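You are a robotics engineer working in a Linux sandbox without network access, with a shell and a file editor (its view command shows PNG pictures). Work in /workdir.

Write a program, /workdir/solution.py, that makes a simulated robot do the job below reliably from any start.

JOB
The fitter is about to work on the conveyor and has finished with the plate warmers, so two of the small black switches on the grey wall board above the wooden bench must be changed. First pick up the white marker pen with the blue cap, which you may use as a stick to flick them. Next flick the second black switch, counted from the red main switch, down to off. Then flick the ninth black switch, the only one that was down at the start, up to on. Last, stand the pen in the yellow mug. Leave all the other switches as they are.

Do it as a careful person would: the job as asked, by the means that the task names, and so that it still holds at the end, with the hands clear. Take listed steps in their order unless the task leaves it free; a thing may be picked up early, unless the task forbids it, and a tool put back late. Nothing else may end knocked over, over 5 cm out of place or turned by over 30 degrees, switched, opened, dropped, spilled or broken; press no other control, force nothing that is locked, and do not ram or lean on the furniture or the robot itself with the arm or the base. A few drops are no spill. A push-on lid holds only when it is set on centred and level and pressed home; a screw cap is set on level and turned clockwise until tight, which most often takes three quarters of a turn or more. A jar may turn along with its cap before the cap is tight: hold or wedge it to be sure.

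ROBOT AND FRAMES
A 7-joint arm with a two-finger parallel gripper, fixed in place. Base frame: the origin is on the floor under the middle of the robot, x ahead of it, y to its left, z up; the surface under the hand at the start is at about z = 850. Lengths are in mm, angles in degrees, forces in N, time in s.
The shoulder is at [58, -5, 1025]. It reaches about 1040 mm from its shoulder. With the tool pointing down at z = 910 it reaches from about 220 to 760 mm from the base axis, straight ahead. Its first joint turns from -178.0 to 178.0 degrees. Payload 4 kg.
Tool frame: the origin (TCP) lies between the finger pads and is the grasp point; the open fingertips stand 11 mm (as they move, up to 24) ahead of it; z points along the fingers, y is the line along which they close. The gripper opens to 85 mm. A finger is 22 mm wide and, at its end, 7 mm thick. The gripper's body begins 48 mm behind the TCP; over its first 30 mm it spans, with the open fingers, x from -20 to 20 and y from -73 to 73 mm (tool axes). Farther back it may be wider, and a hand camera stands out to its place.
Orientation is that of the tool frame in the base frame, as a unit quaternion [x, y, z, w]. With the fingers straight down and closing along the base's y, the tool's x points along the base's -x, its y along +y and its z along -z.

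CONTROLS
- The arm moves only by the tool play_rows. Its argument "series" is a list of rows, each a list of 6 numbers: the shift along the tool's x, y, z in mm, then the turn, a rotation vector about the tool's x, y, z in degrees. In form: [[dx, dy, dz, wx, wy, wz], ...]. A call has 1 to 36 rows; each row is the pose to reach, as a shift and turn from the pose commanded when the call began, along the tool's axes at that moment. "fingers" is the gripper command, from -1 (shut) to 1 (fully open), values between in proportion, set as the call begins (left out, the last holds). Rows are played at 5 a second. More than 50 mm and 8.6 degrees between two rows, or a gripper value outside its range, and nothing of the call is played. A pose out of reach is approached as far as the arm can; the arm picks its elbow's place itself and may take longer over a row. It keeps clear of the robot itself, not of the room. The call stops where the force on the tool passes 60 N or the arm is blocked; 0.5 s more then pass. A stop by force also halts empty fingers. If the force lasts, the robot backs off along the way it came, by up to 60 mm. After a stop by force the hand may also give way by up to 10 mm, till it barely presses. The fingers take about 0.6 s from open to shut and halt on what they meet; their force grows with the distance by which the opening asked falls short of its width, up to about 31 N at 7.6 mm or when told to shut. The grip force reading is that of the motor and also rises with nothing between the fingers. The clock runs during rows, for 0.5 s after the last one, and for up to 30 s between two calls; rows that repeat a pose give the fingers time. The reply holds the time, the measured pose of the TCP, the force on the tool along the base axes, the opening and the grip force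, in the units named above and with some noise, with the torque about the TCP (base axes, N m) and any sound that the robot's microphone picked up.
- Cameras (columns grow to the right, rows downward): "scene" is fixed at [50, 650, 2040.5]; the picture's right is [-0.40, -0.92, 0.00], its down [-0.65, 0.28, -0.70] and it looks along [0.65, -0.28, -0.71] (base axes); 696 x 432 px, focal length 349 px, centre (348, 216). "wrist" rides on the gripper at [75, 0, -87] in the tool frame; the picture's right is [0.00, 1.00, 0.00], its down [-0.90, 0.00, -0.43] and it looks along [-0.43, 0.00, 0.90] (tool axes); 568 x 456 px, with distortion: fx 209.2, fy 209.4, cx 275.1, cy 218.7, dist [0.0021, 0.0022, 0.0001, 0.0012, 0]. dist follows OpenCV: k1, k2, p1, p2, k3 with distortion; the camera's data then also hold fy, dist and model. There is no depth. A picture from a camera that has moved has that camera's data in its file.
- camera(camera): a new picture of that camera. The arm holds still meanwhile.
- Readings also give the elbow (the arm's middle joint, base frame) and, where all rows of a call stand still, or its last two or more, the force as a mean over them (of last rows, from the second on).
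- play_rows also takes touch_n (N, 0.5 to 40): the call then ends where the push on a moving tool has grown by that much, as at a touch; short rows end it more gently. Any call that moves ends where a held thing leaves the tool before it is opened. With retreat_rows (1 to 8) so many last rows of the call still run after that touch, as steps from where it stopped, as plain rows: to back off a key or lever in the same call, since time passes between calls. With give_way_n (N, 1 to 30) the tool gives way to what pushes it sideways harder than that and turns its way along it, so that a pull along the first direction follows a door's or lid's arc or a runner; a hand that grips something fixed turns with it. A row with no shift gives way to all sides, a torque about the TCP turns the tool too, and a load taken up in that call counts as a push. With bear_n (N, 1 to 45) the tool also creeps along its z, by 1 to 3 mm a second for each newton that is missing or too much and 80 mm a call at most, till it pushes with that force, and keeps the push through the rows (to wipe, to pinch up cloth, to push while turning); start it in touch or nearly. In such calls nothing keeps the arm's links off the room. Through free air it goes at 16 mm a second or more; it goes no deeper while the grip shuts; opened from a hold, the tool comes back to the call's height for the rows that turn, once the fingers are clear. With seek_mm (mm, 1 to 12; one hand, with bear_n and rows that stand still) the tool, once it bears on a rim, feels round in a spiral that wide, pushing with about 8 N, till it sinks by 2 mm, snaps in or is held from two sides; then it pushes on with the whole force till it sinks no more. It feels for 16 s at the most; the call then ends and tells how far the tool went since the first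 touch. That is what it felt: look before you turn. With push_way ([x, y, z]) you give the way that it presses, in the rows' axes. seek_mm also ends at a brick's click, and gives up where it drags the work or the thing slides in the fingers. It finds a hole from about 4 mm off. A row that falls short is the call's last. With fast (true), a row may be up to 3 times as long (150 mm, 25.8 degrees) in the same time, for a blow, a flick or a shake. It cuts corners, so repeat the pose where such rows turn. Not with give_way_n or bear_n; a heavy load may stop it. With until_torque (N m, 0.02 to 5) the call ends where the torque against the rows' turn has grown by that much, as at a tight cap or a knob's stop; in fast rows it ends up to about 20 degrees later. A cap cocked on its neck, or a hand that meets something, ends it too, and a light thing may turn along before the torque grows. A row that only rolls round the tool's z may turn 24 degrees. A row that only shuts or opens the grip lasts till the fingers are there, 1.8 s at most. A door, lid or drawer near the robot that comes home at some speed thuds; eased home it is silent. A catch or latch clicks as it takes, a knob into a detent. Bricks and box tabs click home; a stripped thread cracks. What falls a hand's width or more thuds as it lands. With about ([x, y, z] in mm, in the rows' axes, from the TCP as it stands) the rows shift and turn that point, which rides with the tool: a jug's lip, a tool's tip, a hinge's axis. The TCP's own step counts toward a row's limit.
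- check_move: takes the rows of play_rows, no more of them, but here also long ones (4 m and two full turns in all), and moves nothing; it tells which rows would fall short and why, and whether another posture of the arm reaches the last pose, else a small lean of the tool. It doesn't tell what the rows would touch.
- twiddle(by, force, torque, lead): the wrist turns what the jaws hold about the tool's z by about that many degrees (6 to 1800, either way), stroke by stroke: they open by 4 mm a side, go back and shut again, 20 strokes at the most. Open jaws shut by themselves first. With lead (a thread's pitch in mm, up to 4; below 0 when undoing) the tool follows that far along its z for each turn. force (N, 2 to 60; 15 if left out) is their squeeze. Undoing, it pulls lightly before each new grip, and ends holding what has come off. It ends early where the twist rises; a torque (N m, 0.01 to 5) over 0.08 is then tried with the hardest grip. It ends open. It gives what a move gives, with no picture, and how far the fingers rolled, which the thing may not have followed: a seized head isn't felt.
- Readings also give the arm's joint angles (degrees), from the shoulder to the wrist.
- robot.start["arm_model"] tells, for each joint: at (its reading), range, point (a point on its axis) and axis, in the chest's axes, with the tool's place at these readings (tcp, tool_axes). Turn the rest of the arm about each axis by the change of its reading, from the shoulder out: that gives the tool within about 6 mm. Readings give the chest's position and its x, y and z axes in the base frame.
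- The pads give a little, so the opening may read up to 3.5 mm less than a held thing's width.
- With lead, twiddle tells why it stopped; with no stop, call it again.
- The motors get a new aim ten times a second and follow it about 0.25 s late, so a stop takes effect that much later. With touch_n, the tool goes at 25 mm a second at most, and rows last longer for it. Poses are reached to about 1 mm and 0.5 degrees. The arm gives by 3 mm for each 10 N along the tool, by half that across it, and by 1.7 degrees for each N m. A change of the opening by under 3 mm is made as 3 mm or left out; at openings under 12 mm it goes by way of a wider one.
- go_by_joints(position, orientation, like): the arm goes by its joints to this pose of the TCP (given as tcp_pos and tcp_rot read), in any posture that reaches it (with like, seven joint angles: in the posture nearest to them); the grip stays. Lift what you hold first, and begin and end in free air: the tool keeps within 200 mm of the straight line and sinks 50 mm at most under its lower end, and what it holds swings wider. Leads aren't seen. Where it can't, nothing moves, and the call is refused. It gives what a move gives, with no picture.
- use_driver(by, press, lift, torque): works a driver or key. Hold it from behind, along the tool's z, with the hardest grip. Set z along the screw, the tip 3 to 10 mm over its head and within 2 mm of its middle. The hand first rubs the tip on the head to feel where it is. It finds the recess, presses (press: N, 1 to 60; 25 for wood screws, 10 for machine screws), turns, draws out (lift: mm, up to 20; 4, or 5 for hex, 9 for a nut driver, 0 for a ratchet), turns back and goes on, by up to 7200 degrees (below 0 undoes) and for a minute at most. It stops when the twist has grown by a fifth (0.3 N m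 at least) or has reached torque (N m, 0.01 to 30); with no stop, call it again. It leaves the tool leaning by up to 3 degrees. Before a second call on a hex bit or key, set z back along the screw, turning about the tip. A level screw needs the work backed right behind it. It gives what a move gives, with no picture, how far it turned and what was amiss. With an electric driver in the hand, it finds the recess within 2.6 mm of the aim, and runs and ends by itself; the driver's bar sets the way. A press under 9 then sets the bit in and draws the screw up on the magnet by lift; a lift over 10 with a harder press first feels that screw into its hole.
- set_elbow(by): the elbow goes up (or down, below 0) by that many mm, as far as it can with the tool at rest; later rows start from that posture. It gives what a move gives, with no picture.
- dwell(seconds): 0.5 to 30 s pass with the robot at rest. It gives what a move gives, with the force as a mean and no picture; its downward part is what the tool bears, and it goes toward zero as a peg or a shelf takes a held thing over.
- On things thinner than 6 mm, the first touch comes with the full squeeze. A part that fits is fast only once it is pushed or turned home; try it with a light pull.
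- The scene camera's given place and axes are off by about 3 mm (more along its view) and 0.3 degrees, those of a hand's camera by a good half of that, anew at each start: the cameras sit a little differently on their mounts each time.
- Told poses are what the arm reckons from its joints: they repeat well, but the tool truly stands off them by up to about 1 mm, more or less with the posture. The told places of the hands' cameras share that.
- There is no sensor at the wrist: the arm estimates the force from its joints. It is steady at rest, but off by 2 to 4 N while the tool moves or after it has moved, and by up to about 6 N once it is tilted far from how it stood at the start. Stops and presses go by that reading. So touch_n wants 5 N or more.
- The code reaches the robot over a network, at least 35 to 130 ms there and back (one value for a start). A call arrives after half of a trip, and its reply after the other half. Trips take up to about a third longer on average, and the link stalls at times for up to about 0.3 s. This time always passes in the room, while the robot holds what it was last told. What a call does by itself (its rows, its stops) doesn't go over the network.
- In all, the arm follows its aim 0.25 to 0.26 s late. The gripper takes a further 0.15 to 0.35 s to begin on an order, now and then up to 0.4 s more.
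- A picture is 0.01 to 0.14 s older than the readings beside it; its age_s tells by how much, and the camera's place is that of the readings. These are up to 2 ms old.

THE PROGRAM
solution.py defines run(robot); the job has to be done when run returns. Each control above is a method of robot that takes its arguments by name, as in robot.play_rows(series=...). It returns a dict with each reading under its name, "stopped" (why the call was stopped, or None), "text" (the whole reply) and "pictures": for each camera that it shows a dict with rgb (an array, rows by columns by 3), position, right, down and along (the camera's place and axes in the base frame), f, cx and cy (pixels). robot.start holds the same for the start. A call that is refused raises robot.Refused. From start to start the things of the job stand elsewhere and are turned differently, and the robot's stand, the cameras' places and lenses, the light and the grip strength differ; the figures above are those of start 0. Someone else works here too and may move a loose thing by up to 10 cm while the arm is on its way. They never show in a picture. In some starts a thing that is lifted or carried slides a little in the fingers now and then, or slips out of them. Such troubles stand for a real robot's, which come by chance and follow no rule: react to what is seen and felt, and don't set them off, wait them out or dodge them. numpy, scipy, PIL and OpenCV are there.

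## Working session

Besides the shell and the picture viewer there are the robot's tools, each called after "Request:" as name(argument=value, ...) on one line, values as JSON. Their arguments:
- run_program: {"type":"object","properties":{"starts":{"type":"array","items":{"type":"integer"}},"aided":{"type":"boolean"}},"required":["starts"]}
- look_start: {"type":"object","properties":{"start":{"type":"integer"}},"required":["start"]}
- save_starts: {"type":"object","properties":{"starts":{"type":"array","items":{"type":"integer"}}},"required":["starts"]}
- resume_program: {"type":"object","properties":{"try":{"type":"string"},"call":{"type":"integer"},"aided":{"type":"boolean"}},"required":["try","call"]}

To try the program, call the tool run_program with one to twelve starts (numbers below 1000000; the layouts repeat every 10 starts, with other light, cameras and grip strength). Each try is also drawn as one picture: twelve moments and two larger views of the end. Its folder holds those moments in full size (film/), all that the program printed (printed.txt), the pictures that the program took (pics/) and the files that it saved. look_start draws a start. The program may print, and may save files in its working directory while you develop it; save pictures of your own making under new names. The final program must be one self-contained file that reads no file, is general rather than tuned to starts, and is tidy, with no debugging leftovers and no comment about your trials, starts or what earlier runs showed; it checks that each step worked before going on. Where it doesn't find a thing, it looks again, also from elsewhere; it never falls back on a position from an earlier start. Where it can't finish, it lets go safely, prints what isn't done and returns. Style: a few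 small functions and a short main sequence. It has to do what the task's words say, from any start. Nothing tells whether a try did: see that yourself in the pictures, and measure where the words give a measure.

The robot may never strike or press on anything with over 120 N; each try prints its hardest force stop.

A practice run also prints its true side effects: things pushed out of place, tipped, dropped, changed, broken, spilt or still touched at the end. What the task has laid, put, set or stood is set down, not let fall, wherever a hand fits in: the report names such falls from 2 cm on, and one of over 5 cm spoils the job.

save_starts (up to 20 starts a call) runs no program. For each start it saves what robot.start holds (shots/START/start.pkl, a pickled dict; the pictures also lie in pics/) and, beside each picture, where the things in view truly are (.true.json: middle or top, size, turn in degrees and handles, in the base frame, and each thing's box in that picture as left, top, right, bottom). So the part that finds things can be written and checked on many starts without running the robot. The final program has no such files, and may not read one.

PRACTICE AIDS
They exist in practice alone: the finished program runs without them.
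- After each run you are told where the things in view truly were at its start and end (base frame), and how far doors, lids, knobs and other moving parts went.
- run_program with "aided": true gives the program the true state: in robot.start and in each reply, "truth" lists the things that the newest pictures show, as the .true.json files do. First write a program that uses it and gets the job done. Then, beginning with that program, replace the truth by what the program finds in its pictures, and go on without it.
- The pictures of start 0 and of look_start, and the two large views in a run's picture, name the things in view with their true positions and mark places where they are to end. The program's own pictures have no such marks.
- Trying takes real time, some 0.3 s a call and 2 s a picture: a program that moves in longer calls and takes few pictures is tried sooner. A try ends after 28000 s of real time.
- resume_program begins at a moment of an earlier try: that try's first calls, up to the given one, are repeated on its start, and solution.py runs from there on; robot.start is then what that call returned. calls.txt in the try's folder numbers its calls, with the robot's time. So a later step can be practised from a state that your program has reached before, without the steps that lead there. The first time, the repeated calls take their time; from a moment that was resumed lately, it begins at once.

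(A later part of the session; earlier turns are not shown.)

View /tmp/m.png

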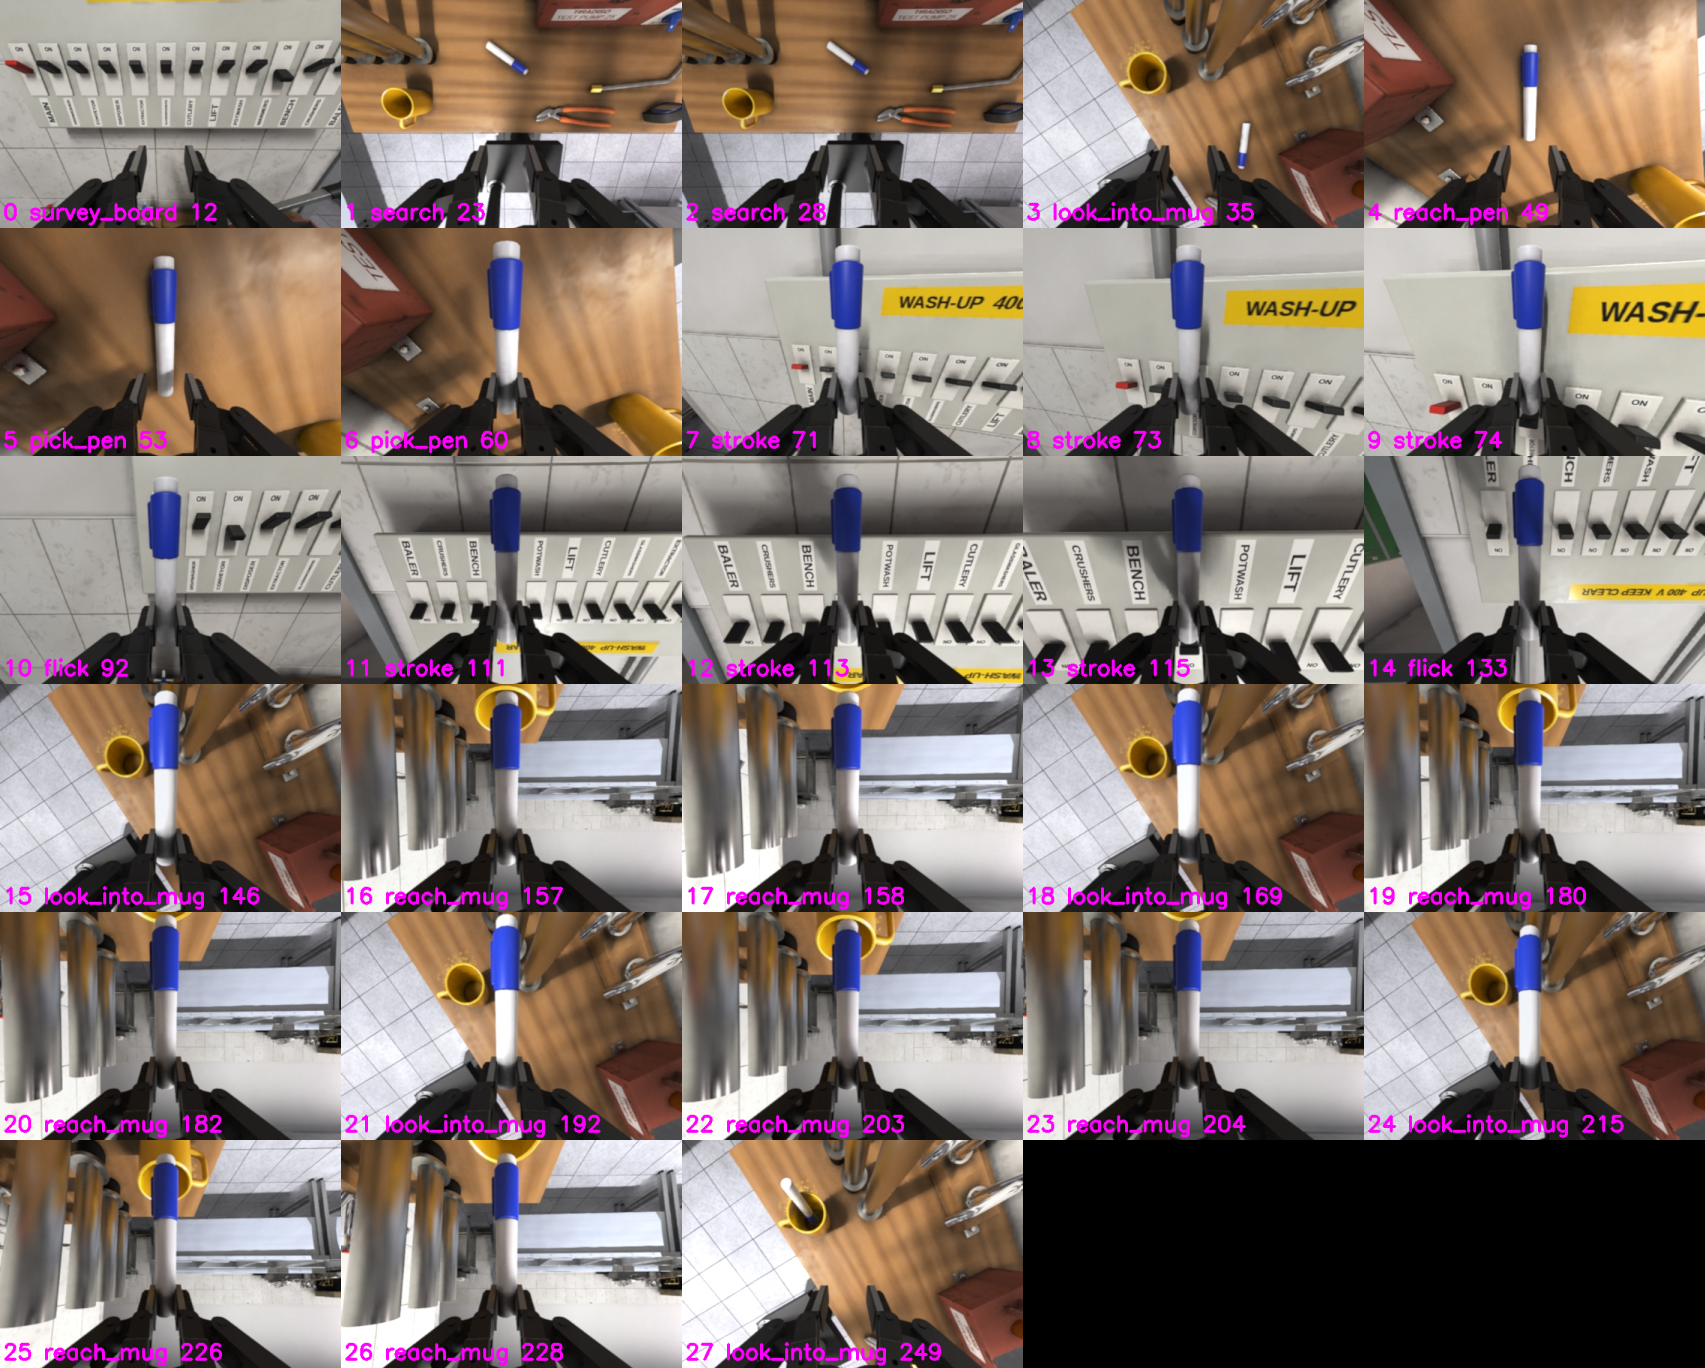

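```bash
cd /workdir/dev; wc main.py wrap.py; cat main.py | sed -n 1,330p
```

```text
  781  4772 38137 main.py
   41   234  2486 wrap.py
  822  5006 40623 total
"""Take the marker, flick the 2nd black switch down and the 9th up with it, stand it in the mug.

The pen is gripped crosswise near one end. At the board it is held upright, so that its short end
pushes each switch along the pen's axis; its long end goes into the mug.
The room frame has its origin on the floor under the main switch's pivot: x into the wall, y to
the left, z up. It is measured anew on each run. Lengths are in mm, angles in degrees.
A "place" is x, y and a heading in the base frame; a "pose" is a 4 x 4 matrix.
"""
from itertools import product

import cv2
import numpy as np
from scipy.ndimage import map_coordinates
from scipy.spatial.transform import Rotation

X, Y, UP = np.eye(3)
BENCH, ROW, PITCH = 850.0, 1435.0, 58.0     # bench top, height and spacing of the switch pivots
BLACK = np.arange(1, 13)                    # the black switches; 0 is the red main switch
TO_OFF, TO_ON = 2, 9
PEN_HALF, PEN_RADIUS = 66.5, 9.0
MUG_RADIUS, MUG_FLOOR, MUG_RIM = 39.0, BENCH + 8, BENCH + 92
OPENING = 38.0                              # of the empty hand
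rng = np.random.default_rng(0)


class Trouble(Exception):
    """A step did not work."""


# ---------------------------------------------------------------- geometry

def unit(v):
    return v / np.linalg.norm(v, axis=-1, keepdims=True)


def turn(axis, degrees):
    return Rotation.from_rotvec(np.multiply.outer(degrees, axis), degrees=True).as_matrix()


def level(degrees):
    """Level unit vectors with these headings."""
    return turn(UP, degrees) @ X


def heading(frame):
    return np.degrees(np.arctan2(frame[1, 0], frame[0, 0]))


def pose(position, x, z):
    """A pose with this x axis and a z axis as near to z as may be."""
    x, y = unit(x), unit(np.cross(z, x))
    return np.vstack([np.column_stack([x, y, np.cross(x, y), position]), [0, 0, 0, 1]])


def shifted(frame, shift):
    return pose(shift, X, UP) @ frame


def apply(frame, points):
    return np.asarray(points) @ frame[:3, :3].T + frame[:3, 3]


def placed(places, points):
    """The points of a model, moved to each of these places."""
    return points @ turn(UP, places[..., 2]).swapaxes(-1, -2) + places[..., None, :] * [1, 1, 0]


def grid(*values):
    return np.array(list(product(*map(np.atleast_1d, values))), float)


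def cylinder(axis, start, end, radius):
    """Corners round both ends of a cylinder along the x or z axis."""
    ring = turn(axis, np.arange(0, 360, 15)) @ (radius * Y)
    return np.vstack([ring + start * axis, ring + end * axis])


def distance(points, low, high, rounding=0.0):
    """Signed distance from points to boxes, each grown by its rounding in the level directions."""
    out = np.maximum(low - points[..., None, :], points[..., None, :] - high)
    beside = np.linalg.norm(np.maximum(out[..., :2], 0), axis=-1) + np.minimum(out[..., :2].max(-1), 0) - rounding
    return np.hypot(np.maximum(beside, 0), np.maximum(out[..., 2], 0)) + np.minimum(np.maximum(beside, out[..., 2]), 0)


def minimise(cost, guesses, spread, rounds=14, size=40):
    """Random search that narrows round the best guess. Returns the best guess and its cost."""
    for k in range(rounds + 1):
        costs = np.array(cost(guesses))
        order = np.argsort(costs)
        best = guesses[order[0]]
        middle = guesses[order[:5]].mean(0) if k else best
        steps = rng.normal(size=(size,) + best.shape) * spread * 0.8 ** k
        guesses = np.concatenate([[best, middle], best + steps * rng.uniform(0.2, 1, (size,) + (1,) * best.ndim)])
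    return best, costs[order[0]]


# ---------------------------------------------------------------- the shapes of things

def levers(numbers, up):
    """The corners of these switches' levers, up or down, in the room frame."""
    return np.array([grid([-32, 0], [-10, 10], [-4.5, 4.5]) @ turn(Y, -30 if on else 30) + [0, -k * PITCH, ROW]
                     for k, on in np.broadcast(numbers, up)])


# Boxes (low corner, high corner) round what the arm keeps clear of: room frame, then base frame.
FURNITURE = np.array([
    [(-464, -890, 0), (86, 210, BENCH)],            # bench
    [(-164, -810, 800), (-4, -410, 950)],           # test pump: tank, cylinder, lever, gauge, knob, hose
    [(-110, -530, 900), (-58, -425, 1110)],
    [(-100, -620, 1050), (-68, -500, 1175)],
    [(-100, -760, 1130), (-68, -620, 1260)],
    [(-160, -765, 900), (-70, -610, 1030)],
    [(-195, -745, 870), (-164, -695, 925)],
    [(-335, -815, 800), (-295, -580, 880)],
    [(-310, -865, 800), (-120, -800, 1010)],
    [(-435, -672, 800), (-373, -426, 868)],         # pliers
    [(-264, -135, 800), (-204, 150, 1120)],         # standpipes
    [(-150, -290, 800), (30, 170, 1020)],           # taps
    [(86, -2000, 0), (300, 2000, 3000)],            # wall
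    [(2, -750, 1300), (86, 50, 3000)],              # board and its conduits
    [(-32, -708, 1414), (2, 12, 1456)]], float)     # switches
STAND = np.array([
    [(-80, 155, 700), (-20, 215, 1500)],            # mast and its head
    [(-85, 100, 1480), (60, 260, 1610)],
    [(5, -55, 700), (115, 55, 1060)]], float)       # the arm's own foot

# The hand in the tool frame: as balls (x, y, z, radius), and as the corners of what hides the view.
HAND = np.array([(x, side * y, z, r) for side in (-1, 1) for x, y, z, r in [
    (-5, 21, 16, 7), (5, 21, 16, 7), (0, 22, 0, 12), (0, 30, -16, 13), (0, 40, -30, 13), (0, 48, -48, 12),
    (0, 56, -70, 12), (0, 22, -65, 24), (52, 20, -165, 32)]] + [(0, 0, -100, 42), (0, 0, -140, 45)], float)
HAND_OUTLINE = np.vstack([grid([-12, 12], [-28, 28], 25), grid([-20, 20], [-73, 73], -48)])

PEN_PARTS = [("pale", -PEN_HALF, 17, PEN_RADIUS), ("blue", 17, 57, 10.5), ("pale", 57, PEN_HALF, PEN_RADIUS)]
PEN_PARTS = [(colour, start, end, cylinder(X, start, end, radius)) for colour, start, end, radius in PEN_PARTS]
MUG_BODY = np.vstack([cylinder(UP, BENCH, BENCH, 33), cylinder(UP, BENCH + 10, MUG_RIM, MUG_RADIUS)])
MUG_HANDLE = [grid([40, 66], [-3, 3], [BENCH + 74, BENCH + 79]), grid([64, 69], [-3, 3], [BENCH + 26, BENCH + 74])]

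# What the room looks like: a colour, its weight, points that have it and points beside them that don't.
BENCH_LOOK = [
    ("wood", 3, np.vstack([grid([-440, -350], range(-860, 200, 95), BENCH),
                           grid(range(-260, 20, 90), [-350, 190], BENCH)]),
     np.vstack([grid(-540, range(-860, 200, 115), BENCH), grid(range(-440, 70, 100), [-930, 250], BENCH)])),
    ("red", 1, grid([-150, -115], [-425, -465, -505], 950), grid([-230, -100], -300, BENCH)),      # the pump
    ("yellow", 2, grid(6, range(-535, -160, 41), 1565),                                            # the board's sign
     np.vstack([grid(6, range(-535, -160, 123), [1520, 1610]), grid(6, [-570, -130], [1555, 1575])]))]
BOARD_LOOK = [
    ("red", 1, levers([0], True).mean(1), levers([-1, 1], True).mean(1)),
    ("dark", 2, levers(BLACK, BLACK != TO_ON).mean(1),
     np.vstack([levers(BLACK - 0.5, True).mean(1), grid(0, -PITCH * BLACK, ROW + 50)]))]
BOARD_MIDDLE = -5 * PITCH * Y


def room_at(place):
    """The room frame, given the place of the board's middle."""
    return pose(placed(place, -BOARD_MIDDLE[None])[0], level(place[2]), UP)


def lying(place):
    """The pose of a pen on the bench, with x toward its cap."""
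    return pose([*place[:2], BENCH + PEN_RADIUS], level(place[2]), UP)


# ---------------------------------------------------------------- seeing

def ramp(value, low, high):
    return np.clip((value - low) / (high - low), 0, 1).astype(np.float32) * 2 - 1


def white_of(picture):
    """A picture's colour cast, from the grey things in it."""
    pixels = picture["rgb"].reshape(-1, 3)[::7] + 1.0
    grey = pixels[(pixels.max(1) < 250) & (pixels.min(1) > 35) & (pixels[:, 0] < 1.55 * pixels[:, 2])]
    return np.median(grey / grey.mean(1, keepdims=True), axis=0) if len(grey) else np.ones(3)


class View:
    """A picture as maps of the colours that matter: 1 where a pixel has one, -1 where not, 0 where hidden."""

    def __init__(self, picture, white, hidden=()):
        lens = np.array([[picture["f"], 0, picture["cx"]], [0, picture.get("fy", picture["f"]), picture["cy"]], UP])
        self.eye, self.shape = np.array(picture["position"]), picture["rgb"].shape[:2]
        self.projection = lens @ [picture[axis] for axis in ("right", "down", "along")]
        straighten = cv2.initUndistortRectifyMap(lens, np.array(picture.get("dist", np.zeros(5))), None, lens,
                                                 self.shape[::-1], cv2.CV_32F)
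        rgb = cv2.remap(picture["rgb"], *straighten, cv2.INTER_LINEAR, borderMode=cv2.BORDER_REPLICATE)
        r, g, b = cv2.split(np.log(cv2.GaussianBlur(rgb / white, (0, 0), 0.6) + 6).astype(np.float32))
        shade = cv2.morphologyEx(g, cv2.MORPH_CLOSE, np.ones((41, 41))) - g
        clear = 1 - self.outline(*hidden)
        self.maps = {"blue": ramp(b - g, 0.15, 0.55),
                     "pale": np.minimum(ramp(abs(r - b), 0.55, 0.25), ramp(g, 3.9, 4.4)),
                     "yellow": clear * ramp(g - b - abs(r - g), 0.27, 0.57),
                     "red": clear * ramp(r - 2 * g + b, 0.1, 0.4),
                     "wood": clear * ramp(np.minimum(r - b, 3 * (g - b)), 0.2, 0.45),
                     "dark": clear * ramp(shade, 0.55, 1.15)}

    def pixels(self, points):
        local = (points - self.eye) @ self.projection.T
        return np.clip(local[..., :2] / np.maximum(local[..., 2:], 0.01), -2000, 2000)

    def sample(self, colour, points, blur):
        smooth = cv2.GaussianBlur(self.maps[colour], (0, 0), blur)
        return map_coordinates(smooth, np.moveaxis(self.pixels(points)[..., ::-1], -1, 0), order=1)

    def outline(self, *solids):
        """The mask of convex solids, each given by its corners."""
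        mask = np.zeros(self.shape, np.uint8)
        for corners in solids:
            cv2.fillConvexPoly(mask, cv2.convexHull((16 * self.pixels(corners)).astype(np.int32)), 1, shift=4)
        return mask

    def count(self, colour, mask):
        """The mask's pixels that have the colour, less those that don't."""
        return cv2.mean(self.maps[colour], mask)[0] * cv2.countNonZero(mask)

    def share(self, colour, corners):
        """That count for a solid, over the whole of its outline: 1 if all of it shows in the colour."""
        area = cv2.contourArea(cv2.convexHull(self.pixels(corners).astype(np.float32)))
        return self.count(colour, self.outline(corners)) / (area + 1)

    def spots(self, colour, height):
        """Where the patches of a colour lie if they are at this height, largest first."""
        _, _, sizes, middles = cv2.connectedComponentsWithStats((self.maps[colour] > 0).astype(np.uint8))
        order = [1 + k for k in np.argsort(-sizes[1:, 4]) if sizes[1 + k, 4] > 15]
        rays = np.column_stack([middles[order], np.ones(len(order))]) @ np.linalg.inv(self.projection).T
        rays = rays[rays[:, 2] < 0]
        return self.eye + rays * (height - self.eye[2]) / rays[:, 2:]


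def likeness(views, look, places, blur):
    """How well the views agree with a look, for each place of the board's middle."""
    return sum(sign * weight / 2 * view.sample(colour, placed(places, points - BOARD_MIDDLE), blur).mean(-1)
               for view in views for colour, weight, *both in look for sign, points in zip((1, -1), both))


def find_room(views):
    """The room frame, roughly, from the bench, the pump and the board; or None."""
    for wood in (spot for view in views for spot in view.spots("wood", BENCH)[:2]):
        guesses = grid(range(-300, 301, 50), range(-300, 301, 50), range(0, 360, 5))
        guesses[:, :2] += (wood + 250 * level(guesses[:, 2]))[:, :2]
        place, _ = minimise(lambda p: -likeness(views, BENCH_LOOK, p, 5), guesses, [60, 60, 6], 10, 120)
        place, cost = minimise(lambda p: -likeness(views, BENCH_LOOK + BOARD_LOOK, p, 1.5), place[None],
                               [40, 40, 4], 15, 120)
        if -cost > 4 + len(views):
            return room_at(place)
    return None


def find_board(view, room):
    """The room frame, exactly, from the row of switches seen from near; None unless they count out right."""
    offsets = grid(range(-70, 71, 7), range(-70, 71, 7), range(-6, 7, 2))
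    guesses = [*apply(room, BOARD_MIDDLE)[:2], heading(room)] + offsets
    place, _ = minimise(lambda p: -likeness([view], BOARD_LOOK, p, 4), guesses, [6, 6, 1.5], 8, 120)
    row = levers(BLACK, BLACK != TO_ON)
    fit, _ = minimise(lambda fits: [-view.count("dark", view.outline(*apply(room_at(f[:3]), row + f[3] * UP)))
                                    for f in fits], np.r_[place, 0][None], [5, 3, 1, 3], size=60)
    room = room_at(fit[:3])
    red = view.share("red", apply(room, levers([0], True)[0]))
    return room if red > 0 and all(switch_is(view, room, k, k != TO_ON) for k in range(1, TO_ON + 1)) else None


def switch_is(view, room, number, up):
    """Whether the view shows this switch up, or down."""
    asked, other = (view.share("dark", corners) for corners in apply(room, levers(number, [up, not up])))
    return asked > max(other + 0.25, 0)


def bench_spots(view, room, colour, height):
    """The largest patches of a colour that lie over the bench, outside the pump."""
    spots = view.spots(colour, height)
    feet = apply(np.linalg.inv(room), spots) * [1, 1, 0] + BENCH * UP
    bench, pump = distance(feet, FURNITURE[:2, 0], FURNITURE[:2, 1]).T
    return spots[(bench < 15) & (pump > 0)][:4]


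def pen_match(view, pen):
    """For the blue and for the white of a pen in this pose: the colour's count there, and the area."""
    abreast = (view.eye - pen[:3, 3]) @ pen[:3, 0]
    masks, nearer = {"blue": 0, "pale": 0}, np.uint8(0)
    for colour, _, _, corners in sorted(PEN_PARTS, key=lambda part: max(part[1] - abreast, abreast - part[2])):
        mask = view.outline(apply(pen, corners))
        masks[colour], nearer = masks[colour] | (mask & ~nearer), nearer | mask
    return np.array([(view.count(colour, mask), cv2.countNonZero(mask) + 1) for colour, mask in masks.items()])


def find_pen(view, room):
    """The place of the pen lying on the bench, or None."""
    for cap in bench_spots(view, room, "blue", BENCH + PEN_RADIUS):
        guesses = grid(*cap[:2], range(0, 360, 5))
        guesses[:, :2] -= 37 * level(guesses[:, 2])[:, :2]
        place, _ = minimise(lambda ps: [-pen_match(view, lying(p))[:, 0].sum() for p in ps], guesses, 3)
        counts, areas = pen_match(view, lying(place)).T
        if (counts > 0.5 * areas).all() and areas.min() > 50:
            return place
    return None


def find_held_pen(view, tool, cap_out, depth):
    """The held pen's pose in the tool frame, with x along its long end, from its cap; or None."""
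    def held(offset, pitch, ahead):
        along = turn(Y, pitch) @ X
        return pose(offset * along + ahead * UP, along, UP)

    def blue(fit):
        return pen_match(view, tool @ held(*fit) @ pose(np.zeros(3), X if cap_out else -X, UP))[0]

    fit, _ = minimise(lambda fits: [5 * (f[2] - depth) ** 2 - blue(f)[0] for f in fits],
                      grid(range(0, 65, 8), range(-40, 41, 10), depth), [5, 6, 1.5])
    count, area = blue(fit)
    return held(*fit) if count > 0.2 * area else None


def find_mug(view, room):
    """The place of the mug, headed toward its handle; or None."""
    for spot in bench_spots(view, room, "yellow", BENCH + 60):
        place, _ = minimise(lambda ps: [-view.count("yellow", view.outline(placed(p, MUG_BODY))) for p in ps],
                            grid(*spot[:2], 0), [20, 20, 0])
        if view.share("yellow", placed(place, MUG_BODY)) > 0.55:
            beside = ~view.outline(placed(place, MUG_BODY * [1.15, 1.15, 1]))
            return max(grid(*place[:2], range(0, 360, 6)), key=lambda p: view.count(
                "yellow", beside & view.outline(*(placed(p, part) for part in MUG_HANDLE))))
    return None


def mug_is_at(view, place):
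    """Whether what shows of the mug's outline is yellow."""
    seen = view.maps["yellow"][view.outline(placed(place, MUG_BODY * [0.92, 0.92, 1])) > 0]
    return seen.sum() >= 0.5 * abs(seen).sum()


def pen_is_in_mug(view, place):
```

```bash
cd /workdir/dev; cat main.py | sed -n 330,800p
```

```text
def pen_is_in_mug(view, place):
    """Whether a view from above shows the pen's colours within the mug's rim."""
    mouth = view.outline(placed(place, cylinder(UP, MUG_RIM, MUG_RIM, MUG_RADIUS - 7))) > 0
    return (np.maximum(view.maps["blue"], view.maps["pale"])[mouth] > 0).mean() > 0.08


# ---------------------------------------------------------------- the arm

def crowding(gaps):
    return (np.maximum(35 - gaps, 0) ** 2).sum(-1) / 40 + (np.maximum(10 - gaps, 0) ** 2).sum(-1)


class Arm:
    """Kinematics, clearance and motion of the robot, and what it knows of the room."""

    EASY_POSTURE = np.array([0, 10, 0, 90, 0, 45, 0.0])

    def __init__(self, robot):
        self.robot, self.reading, model = robot, robot.start, robot.start["arm_model"]
        chest, wrist = np.array(robot.start["chest position"]), robot.start["pictures"]["wrist"]
        self.zero, self.axes = np.array(model["at"]), unit(np.array(model["axis"]))
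        self.pivots, self.limits = np.array(model["point"]) + chest, np.array(model["range"]).T + [[4], [-4]]
        self.tool = pose(model["tcp"] + chest, *np.array(model["tool_axes"])[::2])
        self.aim = self.measured()                  # the pose last commanded
        self.camera, self.white = apply(np.linalg.inv(self.aim), wrist["position"]), white_of(wrist)
        self.room = None                            # the room frame's pose
        self.mug = None                             # the mug's place
        self.pen = None                             # the held pen's pose in the tool frame, x along its long end
        self.hold = None                            # whether that is the cap's end, and the grip's depth
        self.source = None                          # the place that the pen was taken from

    def measured(self):
        x, _, z = Rotation.from_quat(self.reading["tcp_rot"]).as_matrix().T
        return pose(self.reading["tcp_pos"], x, z)

    def picture(self, camera="wrist"):
        return self.robot.camera(camera=camera)["pictures"][camera]

    def look(self):
        """A view through the wrist camera. A held pen's pose is measured anew in it."""
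        picture, tool = self.picture(), self.measured()
        hidden = [apply(tool, HAND_OUTLINE)]
        if self.pen is not None:
            pen = find_held_pen(View(picture, self.white), tool, *self.hold)
            if pen is None:
                raise Trouble("the pen is not where it should be in the fingers")
            self.pen = pen
            hidden.append(apply(tool @ pen, cylinder(X, -PEN_HALF - 3, PEN_HALF + 3, 13)))
        return View(picture, self.white, hidden)

    def forward(self, joints):
        """Tool poses, joint places and joint axes for rows of joint angles."""
        frame, places, axes = np.tile(np.eye(4), (len(joints), 1, 1)), [], []
        for axis, pivot, angles in zip(self.axes, self.pivots, (joints - self.zero).T):
            places.append(frame[:, :3, :3] @ pivot + frame[:, :3, 3])
            axes.append(frame[:, :3, :3] @ axis)
            frame[:, :3, :3] = frame[:, :3, :3] @ turn(axis, angles)
            frame[:, :3, 3] = places[-1] - frame[:, :3, :3] @ pivot
        return frame @ self.tool, np.stack(places, 1), np.stack(axes, 1)

    def inverse(self, goals, joints, steps):
        """Joint angles near the given ones that reach the goals, and by how much they miss."""
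        for _ in range(steps):
            tool, places, axes = self.forward(joints)
            twist = Rotation.from_matrix(goals[:, :3, :3] @ tool[:, :3, :3].swapaxes(1, 2)).as_rotvec()
            miss = np.hstack([goals[:, :3, 3] - tool[:, :3, 3], 300 * twist])
            rates = np.dstack([np.cross(axes, tool[:, None, :3, 3] - places), 300 * axes])
            step = rates @ np.linalg.solve(rates.swapaxes(1, 2) @ rates + 200 * np.eye(6), miss[..., None])
            step = np.degrees(step[..., 0])
            joints = np.clip(joints + step / np.maximum(1, abs(step).max(1, keepdims=True) / 20), *self.limits)
        return joints, np.linalg.norm(miss, axis=1)

    def gaps(self, joints, with_pen=True):
        """The distance from each ball of the arm, hand and pen to each obstacle."""
        tool, places, _ = self.forward(joints)
        shoulder, elbow, wrist = places[:, 1], places[:, 3], places[:, 5]
        links = np.concatenate([np.linspace(shoulder, elbow, 7)[2:], np.linspace(elbow, wrist, 5)[1:],
                                np.linspace(wrist, tool[:, :3, 3], 6)[1:3]]).swapaxes(0, 1)
        balls = np.vstack([HAND, [*self.camera, 26]])
        if with_pen and self.pen is not None:
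            along = apply(self.pen, np.outer(np.linspace(-56, 56, 5), X))
            balls = np.vstack([balls, np.column_stack([along, np.full(5, 11)])])
        hand = balls[:, :3] @ tool[:, :3, :3].swapaxes(1, 2) + tool[:, None, :3, 3]
        points = np.concatenate([links, hand], 1)
        radii = np.r_[52, 52, 52, 55, 65, 55, 48, 45, 55, 48, 45, balls[:, 3]]
        found = [distance(apply(np.linalg.inv(self.room), points), FURNITURE[:, 0], FURNITURE[:, 1]),
                 distance(points, STAND[:, 0], STAND[:, 1]) - 15]
        if self.mug is not None:
            feet = placed(self.mug, grid([0, 54], 0, BENCH))
            found.append(distance(points, feet, feet + np.outer([92, 84], UP), [MUG_RADIUS, 20]))
        return (np.concatenate(found, 2) - radii[:, None]).reshape(len(joints), -1)

    def weakness(self, joints):
        """How badly postures suit an upright push: it loads the weak wrist joints, or the wrist is straight."""
        tool, places, axes = self.forward(joints)
        leverage = abs((np.cross(tool[:, None, :3, 3] - places, UP) * axes).sum(2))[:, 4:].max(1)
        return np.maximum(leverage - 150, 0) + 4 * np.maximum(18 - abs(joints[:, 5]), 0)

    def rank(self, options, dislike, push):
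        """Rank options, each a run of nearby tool poses. Returns (option's index, first posture), best first."""
        options, now, seeds = np.array(options), np.array(self.reading["joint angles"]), max(10, 240 // len(options))
        which = np.repeat(np.arange(len(options)), seeds)
        joints = self.EASY_POSTURE + rng.normal(size=(len(which), 7)) * [45, 20, 55, 20, 60, 50, 90]
        joints[::seeds] = now
        cost, postures = np.broadcast_to(dislike, len(options))[which].astype(float), []
        for goals in options[which].swapaxes(0, 1):
            joints, miss = self.inverse(goals, joints, 8 if postures else 30)
            postures.append(joints)
            gaps = self.gaps(joints, with_pen=False)
            slack = np.minimum(joints - self.limits[0], self.limits[1] - joints)
            cost += (crowding(gaps) + (np.maximum(20 - slack, 0) ** 2).sum(1) / 4) / options.shape[1]
            cost[(miss > 1) | (gaps.min(1) < -2)] = np.inf
        cost += 0.3 * np.linalg.norm((postures[0] - self.EASY_POSTURE) * [1, 1.5, 1, 0.3, 0.7, 0.3, 0.3], axis=1)
        cost += 0.2 * np.linalg.norm(postures[0] - now, axis=1) + push * self.weakness(postures[-1])
        return [(which[i], postures[0][i]) for i in np.argsort(cost)[:8] if np.isfinite(cost[i])]

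    def route(self, goal):
        """Postures that lead clear of everything from the present one to the goal, or None."""
        ends = np.array([self.reading["joint angles"], goal])
        allowed = np.minimum(self.gaps(ends).min(0) - 4, 15)

        def knots(vias):
            first, last = np.broadcast_to(ends[:, None, None], (2, len(vias), 1, 7))
            return np.hstack([first, np.clip(vias, *self.limits), last])

        def along(ways, count):
            joints = np.linspace(ways[:, :-1], ways[:, 1:], count, endpoint=False, axis=2).reshape(-1, 7)
            return self.gaps(joints).reshape(len(ways), 3 * count, -1)

        def cost(vias):
            ways = knots(vias)
            gaps, legs = along(ways, 8), np.linalg.norm(np.diff(ways, axis=1), axis=2)
            crowded = crowding(gaps) + 30 * np.maximum(allowed - gaps, 0).sum(2)
            return legs.sum(1) + (crowded * np.repeat(legs + 10, 8, axis=1)).sum(1) / 160

        straight = np.linspace(*ends, 4)[None, 1:3]
        if along(knots(straight), 30).min() > 30:
            return ends
        way = knots(minimise(cost, straight, 0.2 * np.linalg.norm(ends[1] - ends[0]) + 5, 12)[0][None])
        return way[0] if (along(way, 30) > allowed).all() else None

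    def travel(self, options, dislike=0.0, push=False):
        """Go through free air to the first pose of the best option, and return that option."""
        for _ in range(4):
            for index, goal in self.rank(options, dislike, push):
                way = self.route(goal)
                if way is not None and self.follow(way):
                    self.move(options[index][0])
                    return options[index]
        raise Trouble("the arm finds no clear way")

    def follow(self, way):
        """Go along a route by the joints. Returns whether its end was reached."""
        for start, end in zip(way, way[1:]):
            steps = np.linspace(start, end, 2 + int(abs(end - start).max() / 45))[1:]
            for joints, tool in zip(steps, self.forward(steps)[0]):
                try:
                    self.note(self.robot.go_by_joints(
                        position=tool[:3, 3].tolist(), like=joints.tolist(),
                        orientation=Rotation.from_matrix(tool[:3, :3]).as_quat().tolist()), tool)
                except self.robot.Refused:
                    return False
                if self.reading["stopped"]:
                    return False
        return True

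    def push(self, goal, step=30, **options):
        """Move the tool straight toward a pose. Returns whether nothing stopped it."""
        change = np.linalg.solve(self.aim, goal)
        row = np.r_[change[:3, 3], Rotation.from_matrix(change[:3, :3]).as_rotvec(degrees=True)]
        count = min(36, 1 + int(max(np.linalg.norm(row[:3]) / step, np.linalg.norm(row[3:]) / 6)))
        self.note(self.robot.play_rows(series=np.linspace(0, row, count + 1)[1:].tolist(), **options), goal)
        return not self.reading["stopped"]

    def move(self, goal):
        """Move the tool straight to a pose through free air."""
        if not self.push(goal) or np.linalg.norm(self.reading["tcp_pos"] - goal[:3, 3]) > 5:
            raise Trouble("the hand did not get where it was sent")

    def lower(self, goal, leeway):
        """Feel down to a pose and ease off what is touched. Returns whether that was within leeway of its height."""
        self.push(shifted(goal, -8 * UP), step=5, touch_n=6)
        height = self.reading["tcp_pos"][2] - goal[2, 3]
        self.push(shifted(self.aim, 2.5 * UP))
        return height < leeway

    def grip(self, opening):
        self.note(self.robot.play_rows(series=[[0] * 6] * 6, fingers=opening / 42.5 - 1), self.aim)

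    def release(self):
        self.pen = None
        self.grip(OPENING)

    def note(self, reading, goal):
        self.reading = reading
        self.aim = self.measured() if reading["stopped"] else goal
        if self.pen is not None and reading["width"] < 12:
            self.pen = None
            raise Trouble("the pen slipped out of the fingers")

    def holding(self, end, point, direction, facing):
        """The tool pose that puts the pen's long (1) or short (-1) end on a point, the long end along direction."""
        return pose(point - end * PEN_HALF * direction, direction, facing) @ np.linalg.inv(self.pen)

    def viewing(self, target, away, yaw, pitch, roll=0):
        """The tool pose whose camera has the target this far off along the fingers; yaw 0 faces the wall."""
        x, _, z = (turn(UP, heading(self.room) + yaw) @ turn(Y, -pitch) @ turn(X, roll)).T
        tool = pose(np.zeros(3), z, x)
        return shifted(tool, target - away * x - apply(tool, self.camera))


# ---------------------------------------------------------------- the steps

def survey_room(arm):
    """Find the room roughly; if the first picture won't do, draw the hand in and add more."""
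    picture, close = arm.robot.start["pictures"]["scene"], []
    for _ in range(4):
        arm.room = find_room([View(picture, white_of(picture))] + close)
        if arm.room is not None:
            return
        close.append(arm.look())
        arm.move(shifted(arm.aim, 30 * UP - 40 * unit(arm.aim[:3, 3] * [1, 1, 0])))
        picture = arm.picture("scene")
    raise Trouble("the bench and the board are not to be seen")


def survey_board(arm):
    """Measure the row of switches from near."""
    for middle, away in (5, 300), (4.5, 330), (4, 270):
        target = apply(arm.room, [0, -middle * PITCH, ROW])
        arm.travel([[arm.viewing(target, away, 0, pitch)] for pitch in (0, -8, 8)], [0, 5, 5])
        room = find_board(arm.look(), arm.room)
        if room is not None:
            arm.room = room
            return
    raise Trouble("the switches are not to be made out")


def search(arm, find, name):
    """Look over the bench, from one side after another, till a thing is found. Returns its place."""
    for x, y in (-270, -330), (-330, -130), (-290, -560), (-200, -330), (-380, -330):
        target = apply(arm.room, [x, y, BENCH])
        arm.travel([[arm.viewing(target, 420, yaw, pitch)] for yaw in (0, -30, 30) for pitch in (-80, -65)],
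                   [0, 25, 10, 35, 10, 35])
        place = find(arm.look(), arm.room)
        if place is not None:
            return place
    raise Trouble(f"the {name} is not to be seen on the bench")


def look_into_mug(arm):
    """A view down on the mug, which lies to one side of a held pen in it."""
    rim = np.array([*arm.mug[:2], MUG_RIM])
    arm.travel([[arm.viewing(rim + side * level(heading(arm.room) + yaw + 90), 280, yaw, -75)]
                for yaw in range(-30, 91, 30) for side in (-85, 85)])
    return arm.look()


def measure_mug(arm):
    for _ in range(3):
        if arm.mug is None:
            arm.mug = search(arm, find_mug, "mug")
        arm.mug = find_mug(look_into_mug(arm), arm.room)
        if arm.mug is not None:
            return
    raise Trouble("the mug is not to be made out")


def grasps(place):
    """Ways to take the pen, best by its bare end: tool poses down to it, and how much each way is disliked."""
    options, dislike = [], []
    for end, offset, pitch, roll in product((1, -1), (38, 30), (0, 10, 20), (0, -6, 6, -11, 11)):
        long_end = end * level(place[2])
        tool = pose(np.zeros(3), long_end, turn(long_end, roll) @ -UP) @ pose(np.zeros(3), *turn(Y, pitch).T[::2])
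        down = -tool[2, :3]
        depth = 24 - (PEN_RADIUS - 1.5 - 11 * abs(down[0]) - 22 * abs(down[1])) / down[2]   # fingers clear the bench
        if depth < 22:
            tool[:3, 3] = lying(place)[:3, 3] - offset * long_end - depth * tool[:3, 2]
            options.append([shifted(tool, -back * tool[:3, 2]) for back in (90, 45, 20, 0)])
            dislike.append(70 * (end < 0) + 3 * (38 - offset) + 15 * (depth - 16.5))
    return options, dislike


def reach_pen(arm):
    """Hover over the pen, following it if it is moved. Returns its place and the tool poses over and at it."""
    place = search(arm, find_pen, "pen")
    measure_mug(arm)
    for _ in range(4):
        over, _, _, at = arm.travel(*grasps(place))
        seen = find_pen(arm.look(), arm.room)
        if seen is None:
            place = search(arm, find_pen, "pen")
        elif abs(lying(seen) - lying(place))[:3].dot([60, 0, 0, 1]).max() > 9:
            place = seen
        else:
            correction = lying(seen) @ np.linalg.inv(lying(place))
            return seen, correction @ over, correction @ at
    raise Trouble("the pen does not lie still")


def pick_pen(arm):
    arm.release()
    place, over, at = reach_pen(arm)
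    try:
        arm.push(shifted(at, -25 * at[:3, 2]), step=5, touch_n=8)
        seen = find_pen(arm.look(), arm.room)
        if seen is None or np.linalg.norm(seen[:2] - place[:2]) > 6 or not arm.lower(at, 3):
            raise Trouble("the fingers did not get round the pen")
        arm.grip(0)
        if not 14 < arm.reading["width"] < 27:
            arm.release()
            raise Trouble("the fingers did not close on the pen")
        held = np.linalg.solve(arm.measured(), lying(place))
        arm.source, arm.hold = place, (held[0, 0] > 0, held[2, 3] - held[0, 3] * held[2, 0] / held[0, 0])
        arm.pen = pose(held[:3, 3] * [1, 0, 1], held[:3, 0] * [1, 0, 1] * np.sign(held[0, 0]), UP)
    finally:
        arm.push(over)
    arm.look()


def lay_pen_down(arm):
    """Put the pen back where it was taken from."""
    middle = lying(arm.source)[:3, 3]
    options = []
    for yaw, aside in product((0, 180), (0, -25, 25)):
        along = level(arm.source[2] + yaw)
        at = arm.holding(0, middle + aside * np.cross(UP, along) + 3 * UP, along, -UP)
        options.append([shifted(at, lift * UP) for lift in (90, 40, 0)])
    over, _, at = arm.travel(options, [0, 15, 15] * 2)
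    if arm.lower(shifted(at, -3 * UP), 15):
        arm.release()
    arm.move(over)


def stroke(arm, number, up, yaw):
    """Push a lever past its middle with the pen's short end, following the arc of its tip."""
    sign = 1 if up else -1

    def at(out, rise, facing):
        return arm.holding(-1, apply(arm.room, [-out, -number * PITCH, ROW + sign * rise]), -sign * UP, facing)

    yaws = np.arange(-30, 31, 10)
    options = [[at(out, rise, facing) for out, rise in ((120, -36), (45, -36), (45, 10))]
               for facing in level(heading(arm.room) + yaws)]
    facing = arm.travel(options, abs(yaws - yaw), push=True)[0][:3, 2]
    try:
        for out in 70, 22, 22:
            arm.look()
            if arm.pen[:3, 3] @ arm.pen[:3, 0] > PEN_HALF - 15:
                raise Trouble("the pen has slid too far through the fingers")
            arm.move(at(out, -36, facing))
        past = -24
        for rise in range(-24, 32, 4):
            unstopped = arm.push(at(np.interp(past, [-20, -6], [22, 27]), rise, facing))
            past = sign * (apply(arm.measured() @ arm.pen, -PEN_HALF * X)[2] - ROW)
            if past > 1 or not unstopped:
                break
        arm.push(at(32, -30, facing))
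    finally:
        arm.push(shifted(arm.aim, -90 * arm.room[:3, 0]))


def flick(arm, number, up):
    """Flick a switch till a picture shows it over, and put back a neighbour that went along."""
    for yaw in 0, 15, -15:
        stroke(arm, number, up, yaw)
        targets = apply(arm.room, grid(0, -PITCH * (number + np.array([-2, 2])), ROW))
        arm.travel([[arm.viewing(target, 240, 0, 0, roll)] for target in targets for roll in (0, 180)])
        view = arm.look()
        for other in number - 1, number + 1:
            if other not in (TO_OFF, TO_ON) and switch_is(view, arm.room, other, False):
                flick(arm, other, True)
        if switch_is(view, arm.room, number, up):
            return
    raise Trouble(f"switch {number} does not go over")


def placings(arm):
    """Ways to stand the pen in the mug, leaning away from the hand: tool poses, and how much each is disliked."""
    options, dislike = [], []
    for forward, lean in product(level(np.arange(0, 360, 15)), np.radians([8, 15, 22])):
        foot = [*arm.mug[:2], MUG_FLOOR + 3] - forward * 42 * np.tan(lean)
        at = arm.holding(1, foot, -UP * np.cos(lean) - forward * np.sin(lean), forward)
        options.append([shifted(at, shift) for shift in (120 * UP - 70 * forward, 120 * UP, 60 * UP, 0 * UP,
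                                                         -40 * at[:3, 2])])
        dislike.append(2 * abs(np.degrees(lean) - 15))
    return options, dislike


def reach_mug(arm):
    """Bring the pen over the mug, anew if either has shifted. Returns the tool poses over it, at it and off it."""
    for _ in range(4):
        measure_mug(arm)
        tip = apply(arm.pen, PEN_HALF * X)
        before, over, _, at, off = arm.travel(*placings(arm))
        for stop in before, over:
            arm.move(stop)
            if not mug_is_at(arm.look(), arm.mug) or np.linalg.norm(apply(arm.pen, PEN_HALF * X) - tip) > 10:
                break
        else:
            return over, at, off
    raise Trouble("the pen can't be brought over the mug")


def stand_pen(arm):
    over, at, off = reach_mug(arm)
    try:
        landed = arm.lower(at, 12)
        sunk = apply(arm.measured() @ arm.pen, cylinder(X, 5, 50, PEN_RADIUS))
        if not landed or View(arm.picture(), arm.white).share("yellow", sunk) < 0:
            raise Trouble("the pen did not reach the mug's floor")
        arm.release()
        arm.move(off)
    finally:
        arm.push(shifted(arm.aim, (over[2, 3] - arm.aim[2, 3]) * UP))
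    if not pen_is_in_mug(look_into_mug(arm), arm.mug):
        raise Trouble("the pen is not to be seen in the mug")


def let_go(arm):
    """Lay a held pen down, if that can be done safely."""
    try:
        if arm.pen is not None:
            lay_pen_down(arm)
    except Trouble as trouble:
        print(f"While laying the pen down: {trouble}.")


def run(robot):
    arm = Arm(robot)
    todo = [("flick the second switch down", lambda: flick(arm, TO_OFF, False)),
            ("flick the ninth switch up", lambda: flick(arm, TO_ON, True)),
            ("stand the pen in the mug", lambda: stand_pen(arm))]
    surveyed = False
    for _ in range(8):
        try:
            if not surveyed:
                arm.release()
                survey_room(arm)
                survey_board(arm)
                surveyed = True
            if arm.pen is None:
                pick_pen(arm)
            while todo:
                todo[0][1]()
                todo.pop(0)
            print("Done: second switch off, ninth switch on, pen in the mug.")
            return
        except Trouble as trouble:
            print(f"Trouble: {trouble}.")
            let_go(arm)
    print("Not done:", "; ".join(name for name, _ in todo))
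```

```bash
cd /workdir/dev; cat wrap.py; cat data.py; ls ../runs | tail -30; cat ../runs/011_start1/printed.txt; ls ../runs/011_start1 ../runs/011_start1/pics
```

```text
# ---- development logging
import pickle, inspect, time
N = [0]
LAST = {}
def _wrap():
    init, look, note, follow, lower, push = Arm.__init__, Arm.look, Arm.note, Arm.follow, Arm.lower, Arm.push
    def init2(self, robot):
        init(self, robot); cam = robot.camera
        class P:
            def __getattr__(s, k): return getattr(robot, k)
            def camera(s, camera):
                r = cam(camera=camera); LAST['r'] = r; return r
        self.robot = P()
    def look2(self):
        old = self.pen
        try: return look(self)
        finally:
            r = LAST['r']
            if old is not None and self.pen is not None and np.linalg.norm(apply(old, 66*X)-apply(self.pen, 66*X)) > 6:
                print(f" hold t{self.reading['t']:.0f}", old[[0,2],3].round().tolist(), round(np.degrees(np.arcsin(old[2,0]))), '->', self.pen[[0,2],3].round().tolist(), round(np.degrees(np.arcsin(self.pen[2,0]))))
            pickle.dump(dict(pic=r['pictures']['wrist'], truth=r.get('truth'), tool=self.measured(), pen=self.pen, hold=self.hold, room=self.room, mug=self.mug, white=self.white, where=inspect.stack()[1].function, reading={k: v for k, v in self.reading.items() if k not in ('pictures', 'truth')}), open(f'look{N[0]:02d}.pkl', 'wb')); N[0] += 1
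    def note2(self, reading, goal):
        if reading['stopped'] and 'touch' not in reading['stopped']: print(' STOP', reading['t'], reading['stopped'][:60], reading['tcp_pos'], reading['contact_force'])
        note(self, reading, goal)
    def follow2(self, way):
        ok = follow(self, way)
        if not ok: print(' follow failed', self.reading['t'])
        return ok
    def lower2(self, goal, leeway):
        ok = lower(self, goal, leeway); print(f" lower {self.reading['tcp_pos'][2]-2.5-goal[2,3]:.1f}", ok); return ok
    def push2(self, goal, *a, **k):
        ok = push(self, goal, *a, **k); f = inspect.stack()[1]
        if f.function == 'stroke' and 'unstopped' in f.code_context[0]:
            e = apply(np.linalg.inv(self.room) @ self.measured() @ self.pen, -PEN_HALF * X)
            LAST.setdefault('s', []).append(f"{e[2]-ROW:.0f}/{-e[0]:.0f}/{self.reading['contact_force'][2]:.0f}"); LAST['q'] = np.round(self.reading['joint angles']).astype(int).tolist()
        elif LAST.get('s'): print(' stroke', self.hold[0], *LAST.pop('s')[1:], LAST['q'])
        return ok
    Arm.__init__, Arm.look, Arm.note, Arm.follow, Arm.lower, Arm.push = init2, look2, note2, follow2, lower2, push2
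_wrap()
import glob,pickle,numpy as np,cv2,os,re
np.set_printoptions(precision=1,suppress=True,linewidth=170)
def load(src='p1_head.py p2_arm.py'):
    g={}; exec(''.join(open('/workdir/dev/'+f).read() for f in src.split()),g); return g
def looks(run): return [dict(pickle.load(open(f,'rb')),file=f) for f in sorted(glob.glob(f'/workdir/runs/{run}/look*.pkl'))]
class R:
    def __init__(s,i): s.start=pickle.load(open(f'/workdir/shots/{i}/start.pkl','rb'))
002_start0
003_start0
004_start0
005_start0
006_start0
007_start1
007_start2
008_start1
008_start10
008_start3
008_start4
008_start5
008_start6
008_start7
008_start8
008_start9
011_start1
011_start10
011_start6
 STOP 55.8 stopped in row 7: the force on the tool changed by as much a [490.2, 146.6, 872.3] [0.1, -1.3, -0.1]
 lower -3.7 True
 hold t71 [38.0, 13.0] -3 -> [38.0, 16.0] 1
 stroke True 20/22/1 20/22/5 20/22/9 20/23/13 19/24/16 18/25/18 13/28/16 8/29/14 -7/27/4 [37, 14, -7, 73, 88, 34, -85]
 hold t111 [36.0, 16.0] 2 -> [40.0, 19.0] 7
 stroke True -24/22/-6 -24/21/-14 -23/20/-17 -23/20/-20 -23/20/-25 -9/22/-17 -9/22/-18 -9/22/-24 8/27/-12 [-4, -1, 9, 91, -68, 15, -111]
 hold t215 [51.0, 27.0] 13 -> [51.0, 31.0] 16
 STOP 234.3 stopped in row 26: the force on the tool changed by as much  [348.1, 399.1, 980.6] [0.0, -1.9, 1.3]
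 lower -4.2 True
Done: second switch off, ninth switch on, pen in the mug.
../runs/011_start1:
calls.txt
film
film.png
look00.pkl
look01.pkl
look02.pkl
look03.pkl
look04.pkl
look05.pkl
look06.pkl
look07.pkl
look08.pkl
look09.pkl
look10.pkl
look11.pkl
look12.pkl
look13.pkl
look14.pkl
look15.pkl
look16.pkl
look17.pkl
look18.pkl
look19.pkl
look20.pkl
look21.pkl
look22.pkl
look23.pkl
look24.pkl
look25.pkl
look26.pkl
look27.pkl
pics
printed.txt
solution.py

../runs/011_start1/pics:
000_scene.json
000_scene.png
000_wrist.json
000_wrist.png
008_wrist.json
008_wrist.png
016_wrist.json
016_wrist.png
021_wrist.json
021_wrist.png
027_wrist.json
027_wrist.png
036_wrist.json
036_wrist.png
039_wrist.json
039_wrist.png
045_wrist.json
045_wrist.png
052_wrist.json
052_wrist.png
054_wrist.json
054_wrist.png
056_wrist.json
056_wrist.png
078_wrist.json
078_wrist.png
090_wrist.json
090_wrist.png
092_wrist.json
092_wrist.png
094_wrist.json
094_wrist.png
115_wrist.json
115_wrist.png
122_wrist.json
122_wrist.png
129_wrist.json
129_wrist.png
132_wrist.json
132_wrist.png
138_wrist.json
138_wrist.png
145_wrist.json
145_wrist.png
147_wrist.json
147_wrist.png
153_wrist.json
153_wrist.png
160_wrist.json
160_wrist.png
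162_wrist.json
162_wrist.png
168_wrist.json
168_wrist.png
175_wrist.json
175_wrist.png
177_wrist.json
177_wrist.png
180_wrist.json
180_wrist.png
189_wrist.json
189_wrist.png
```

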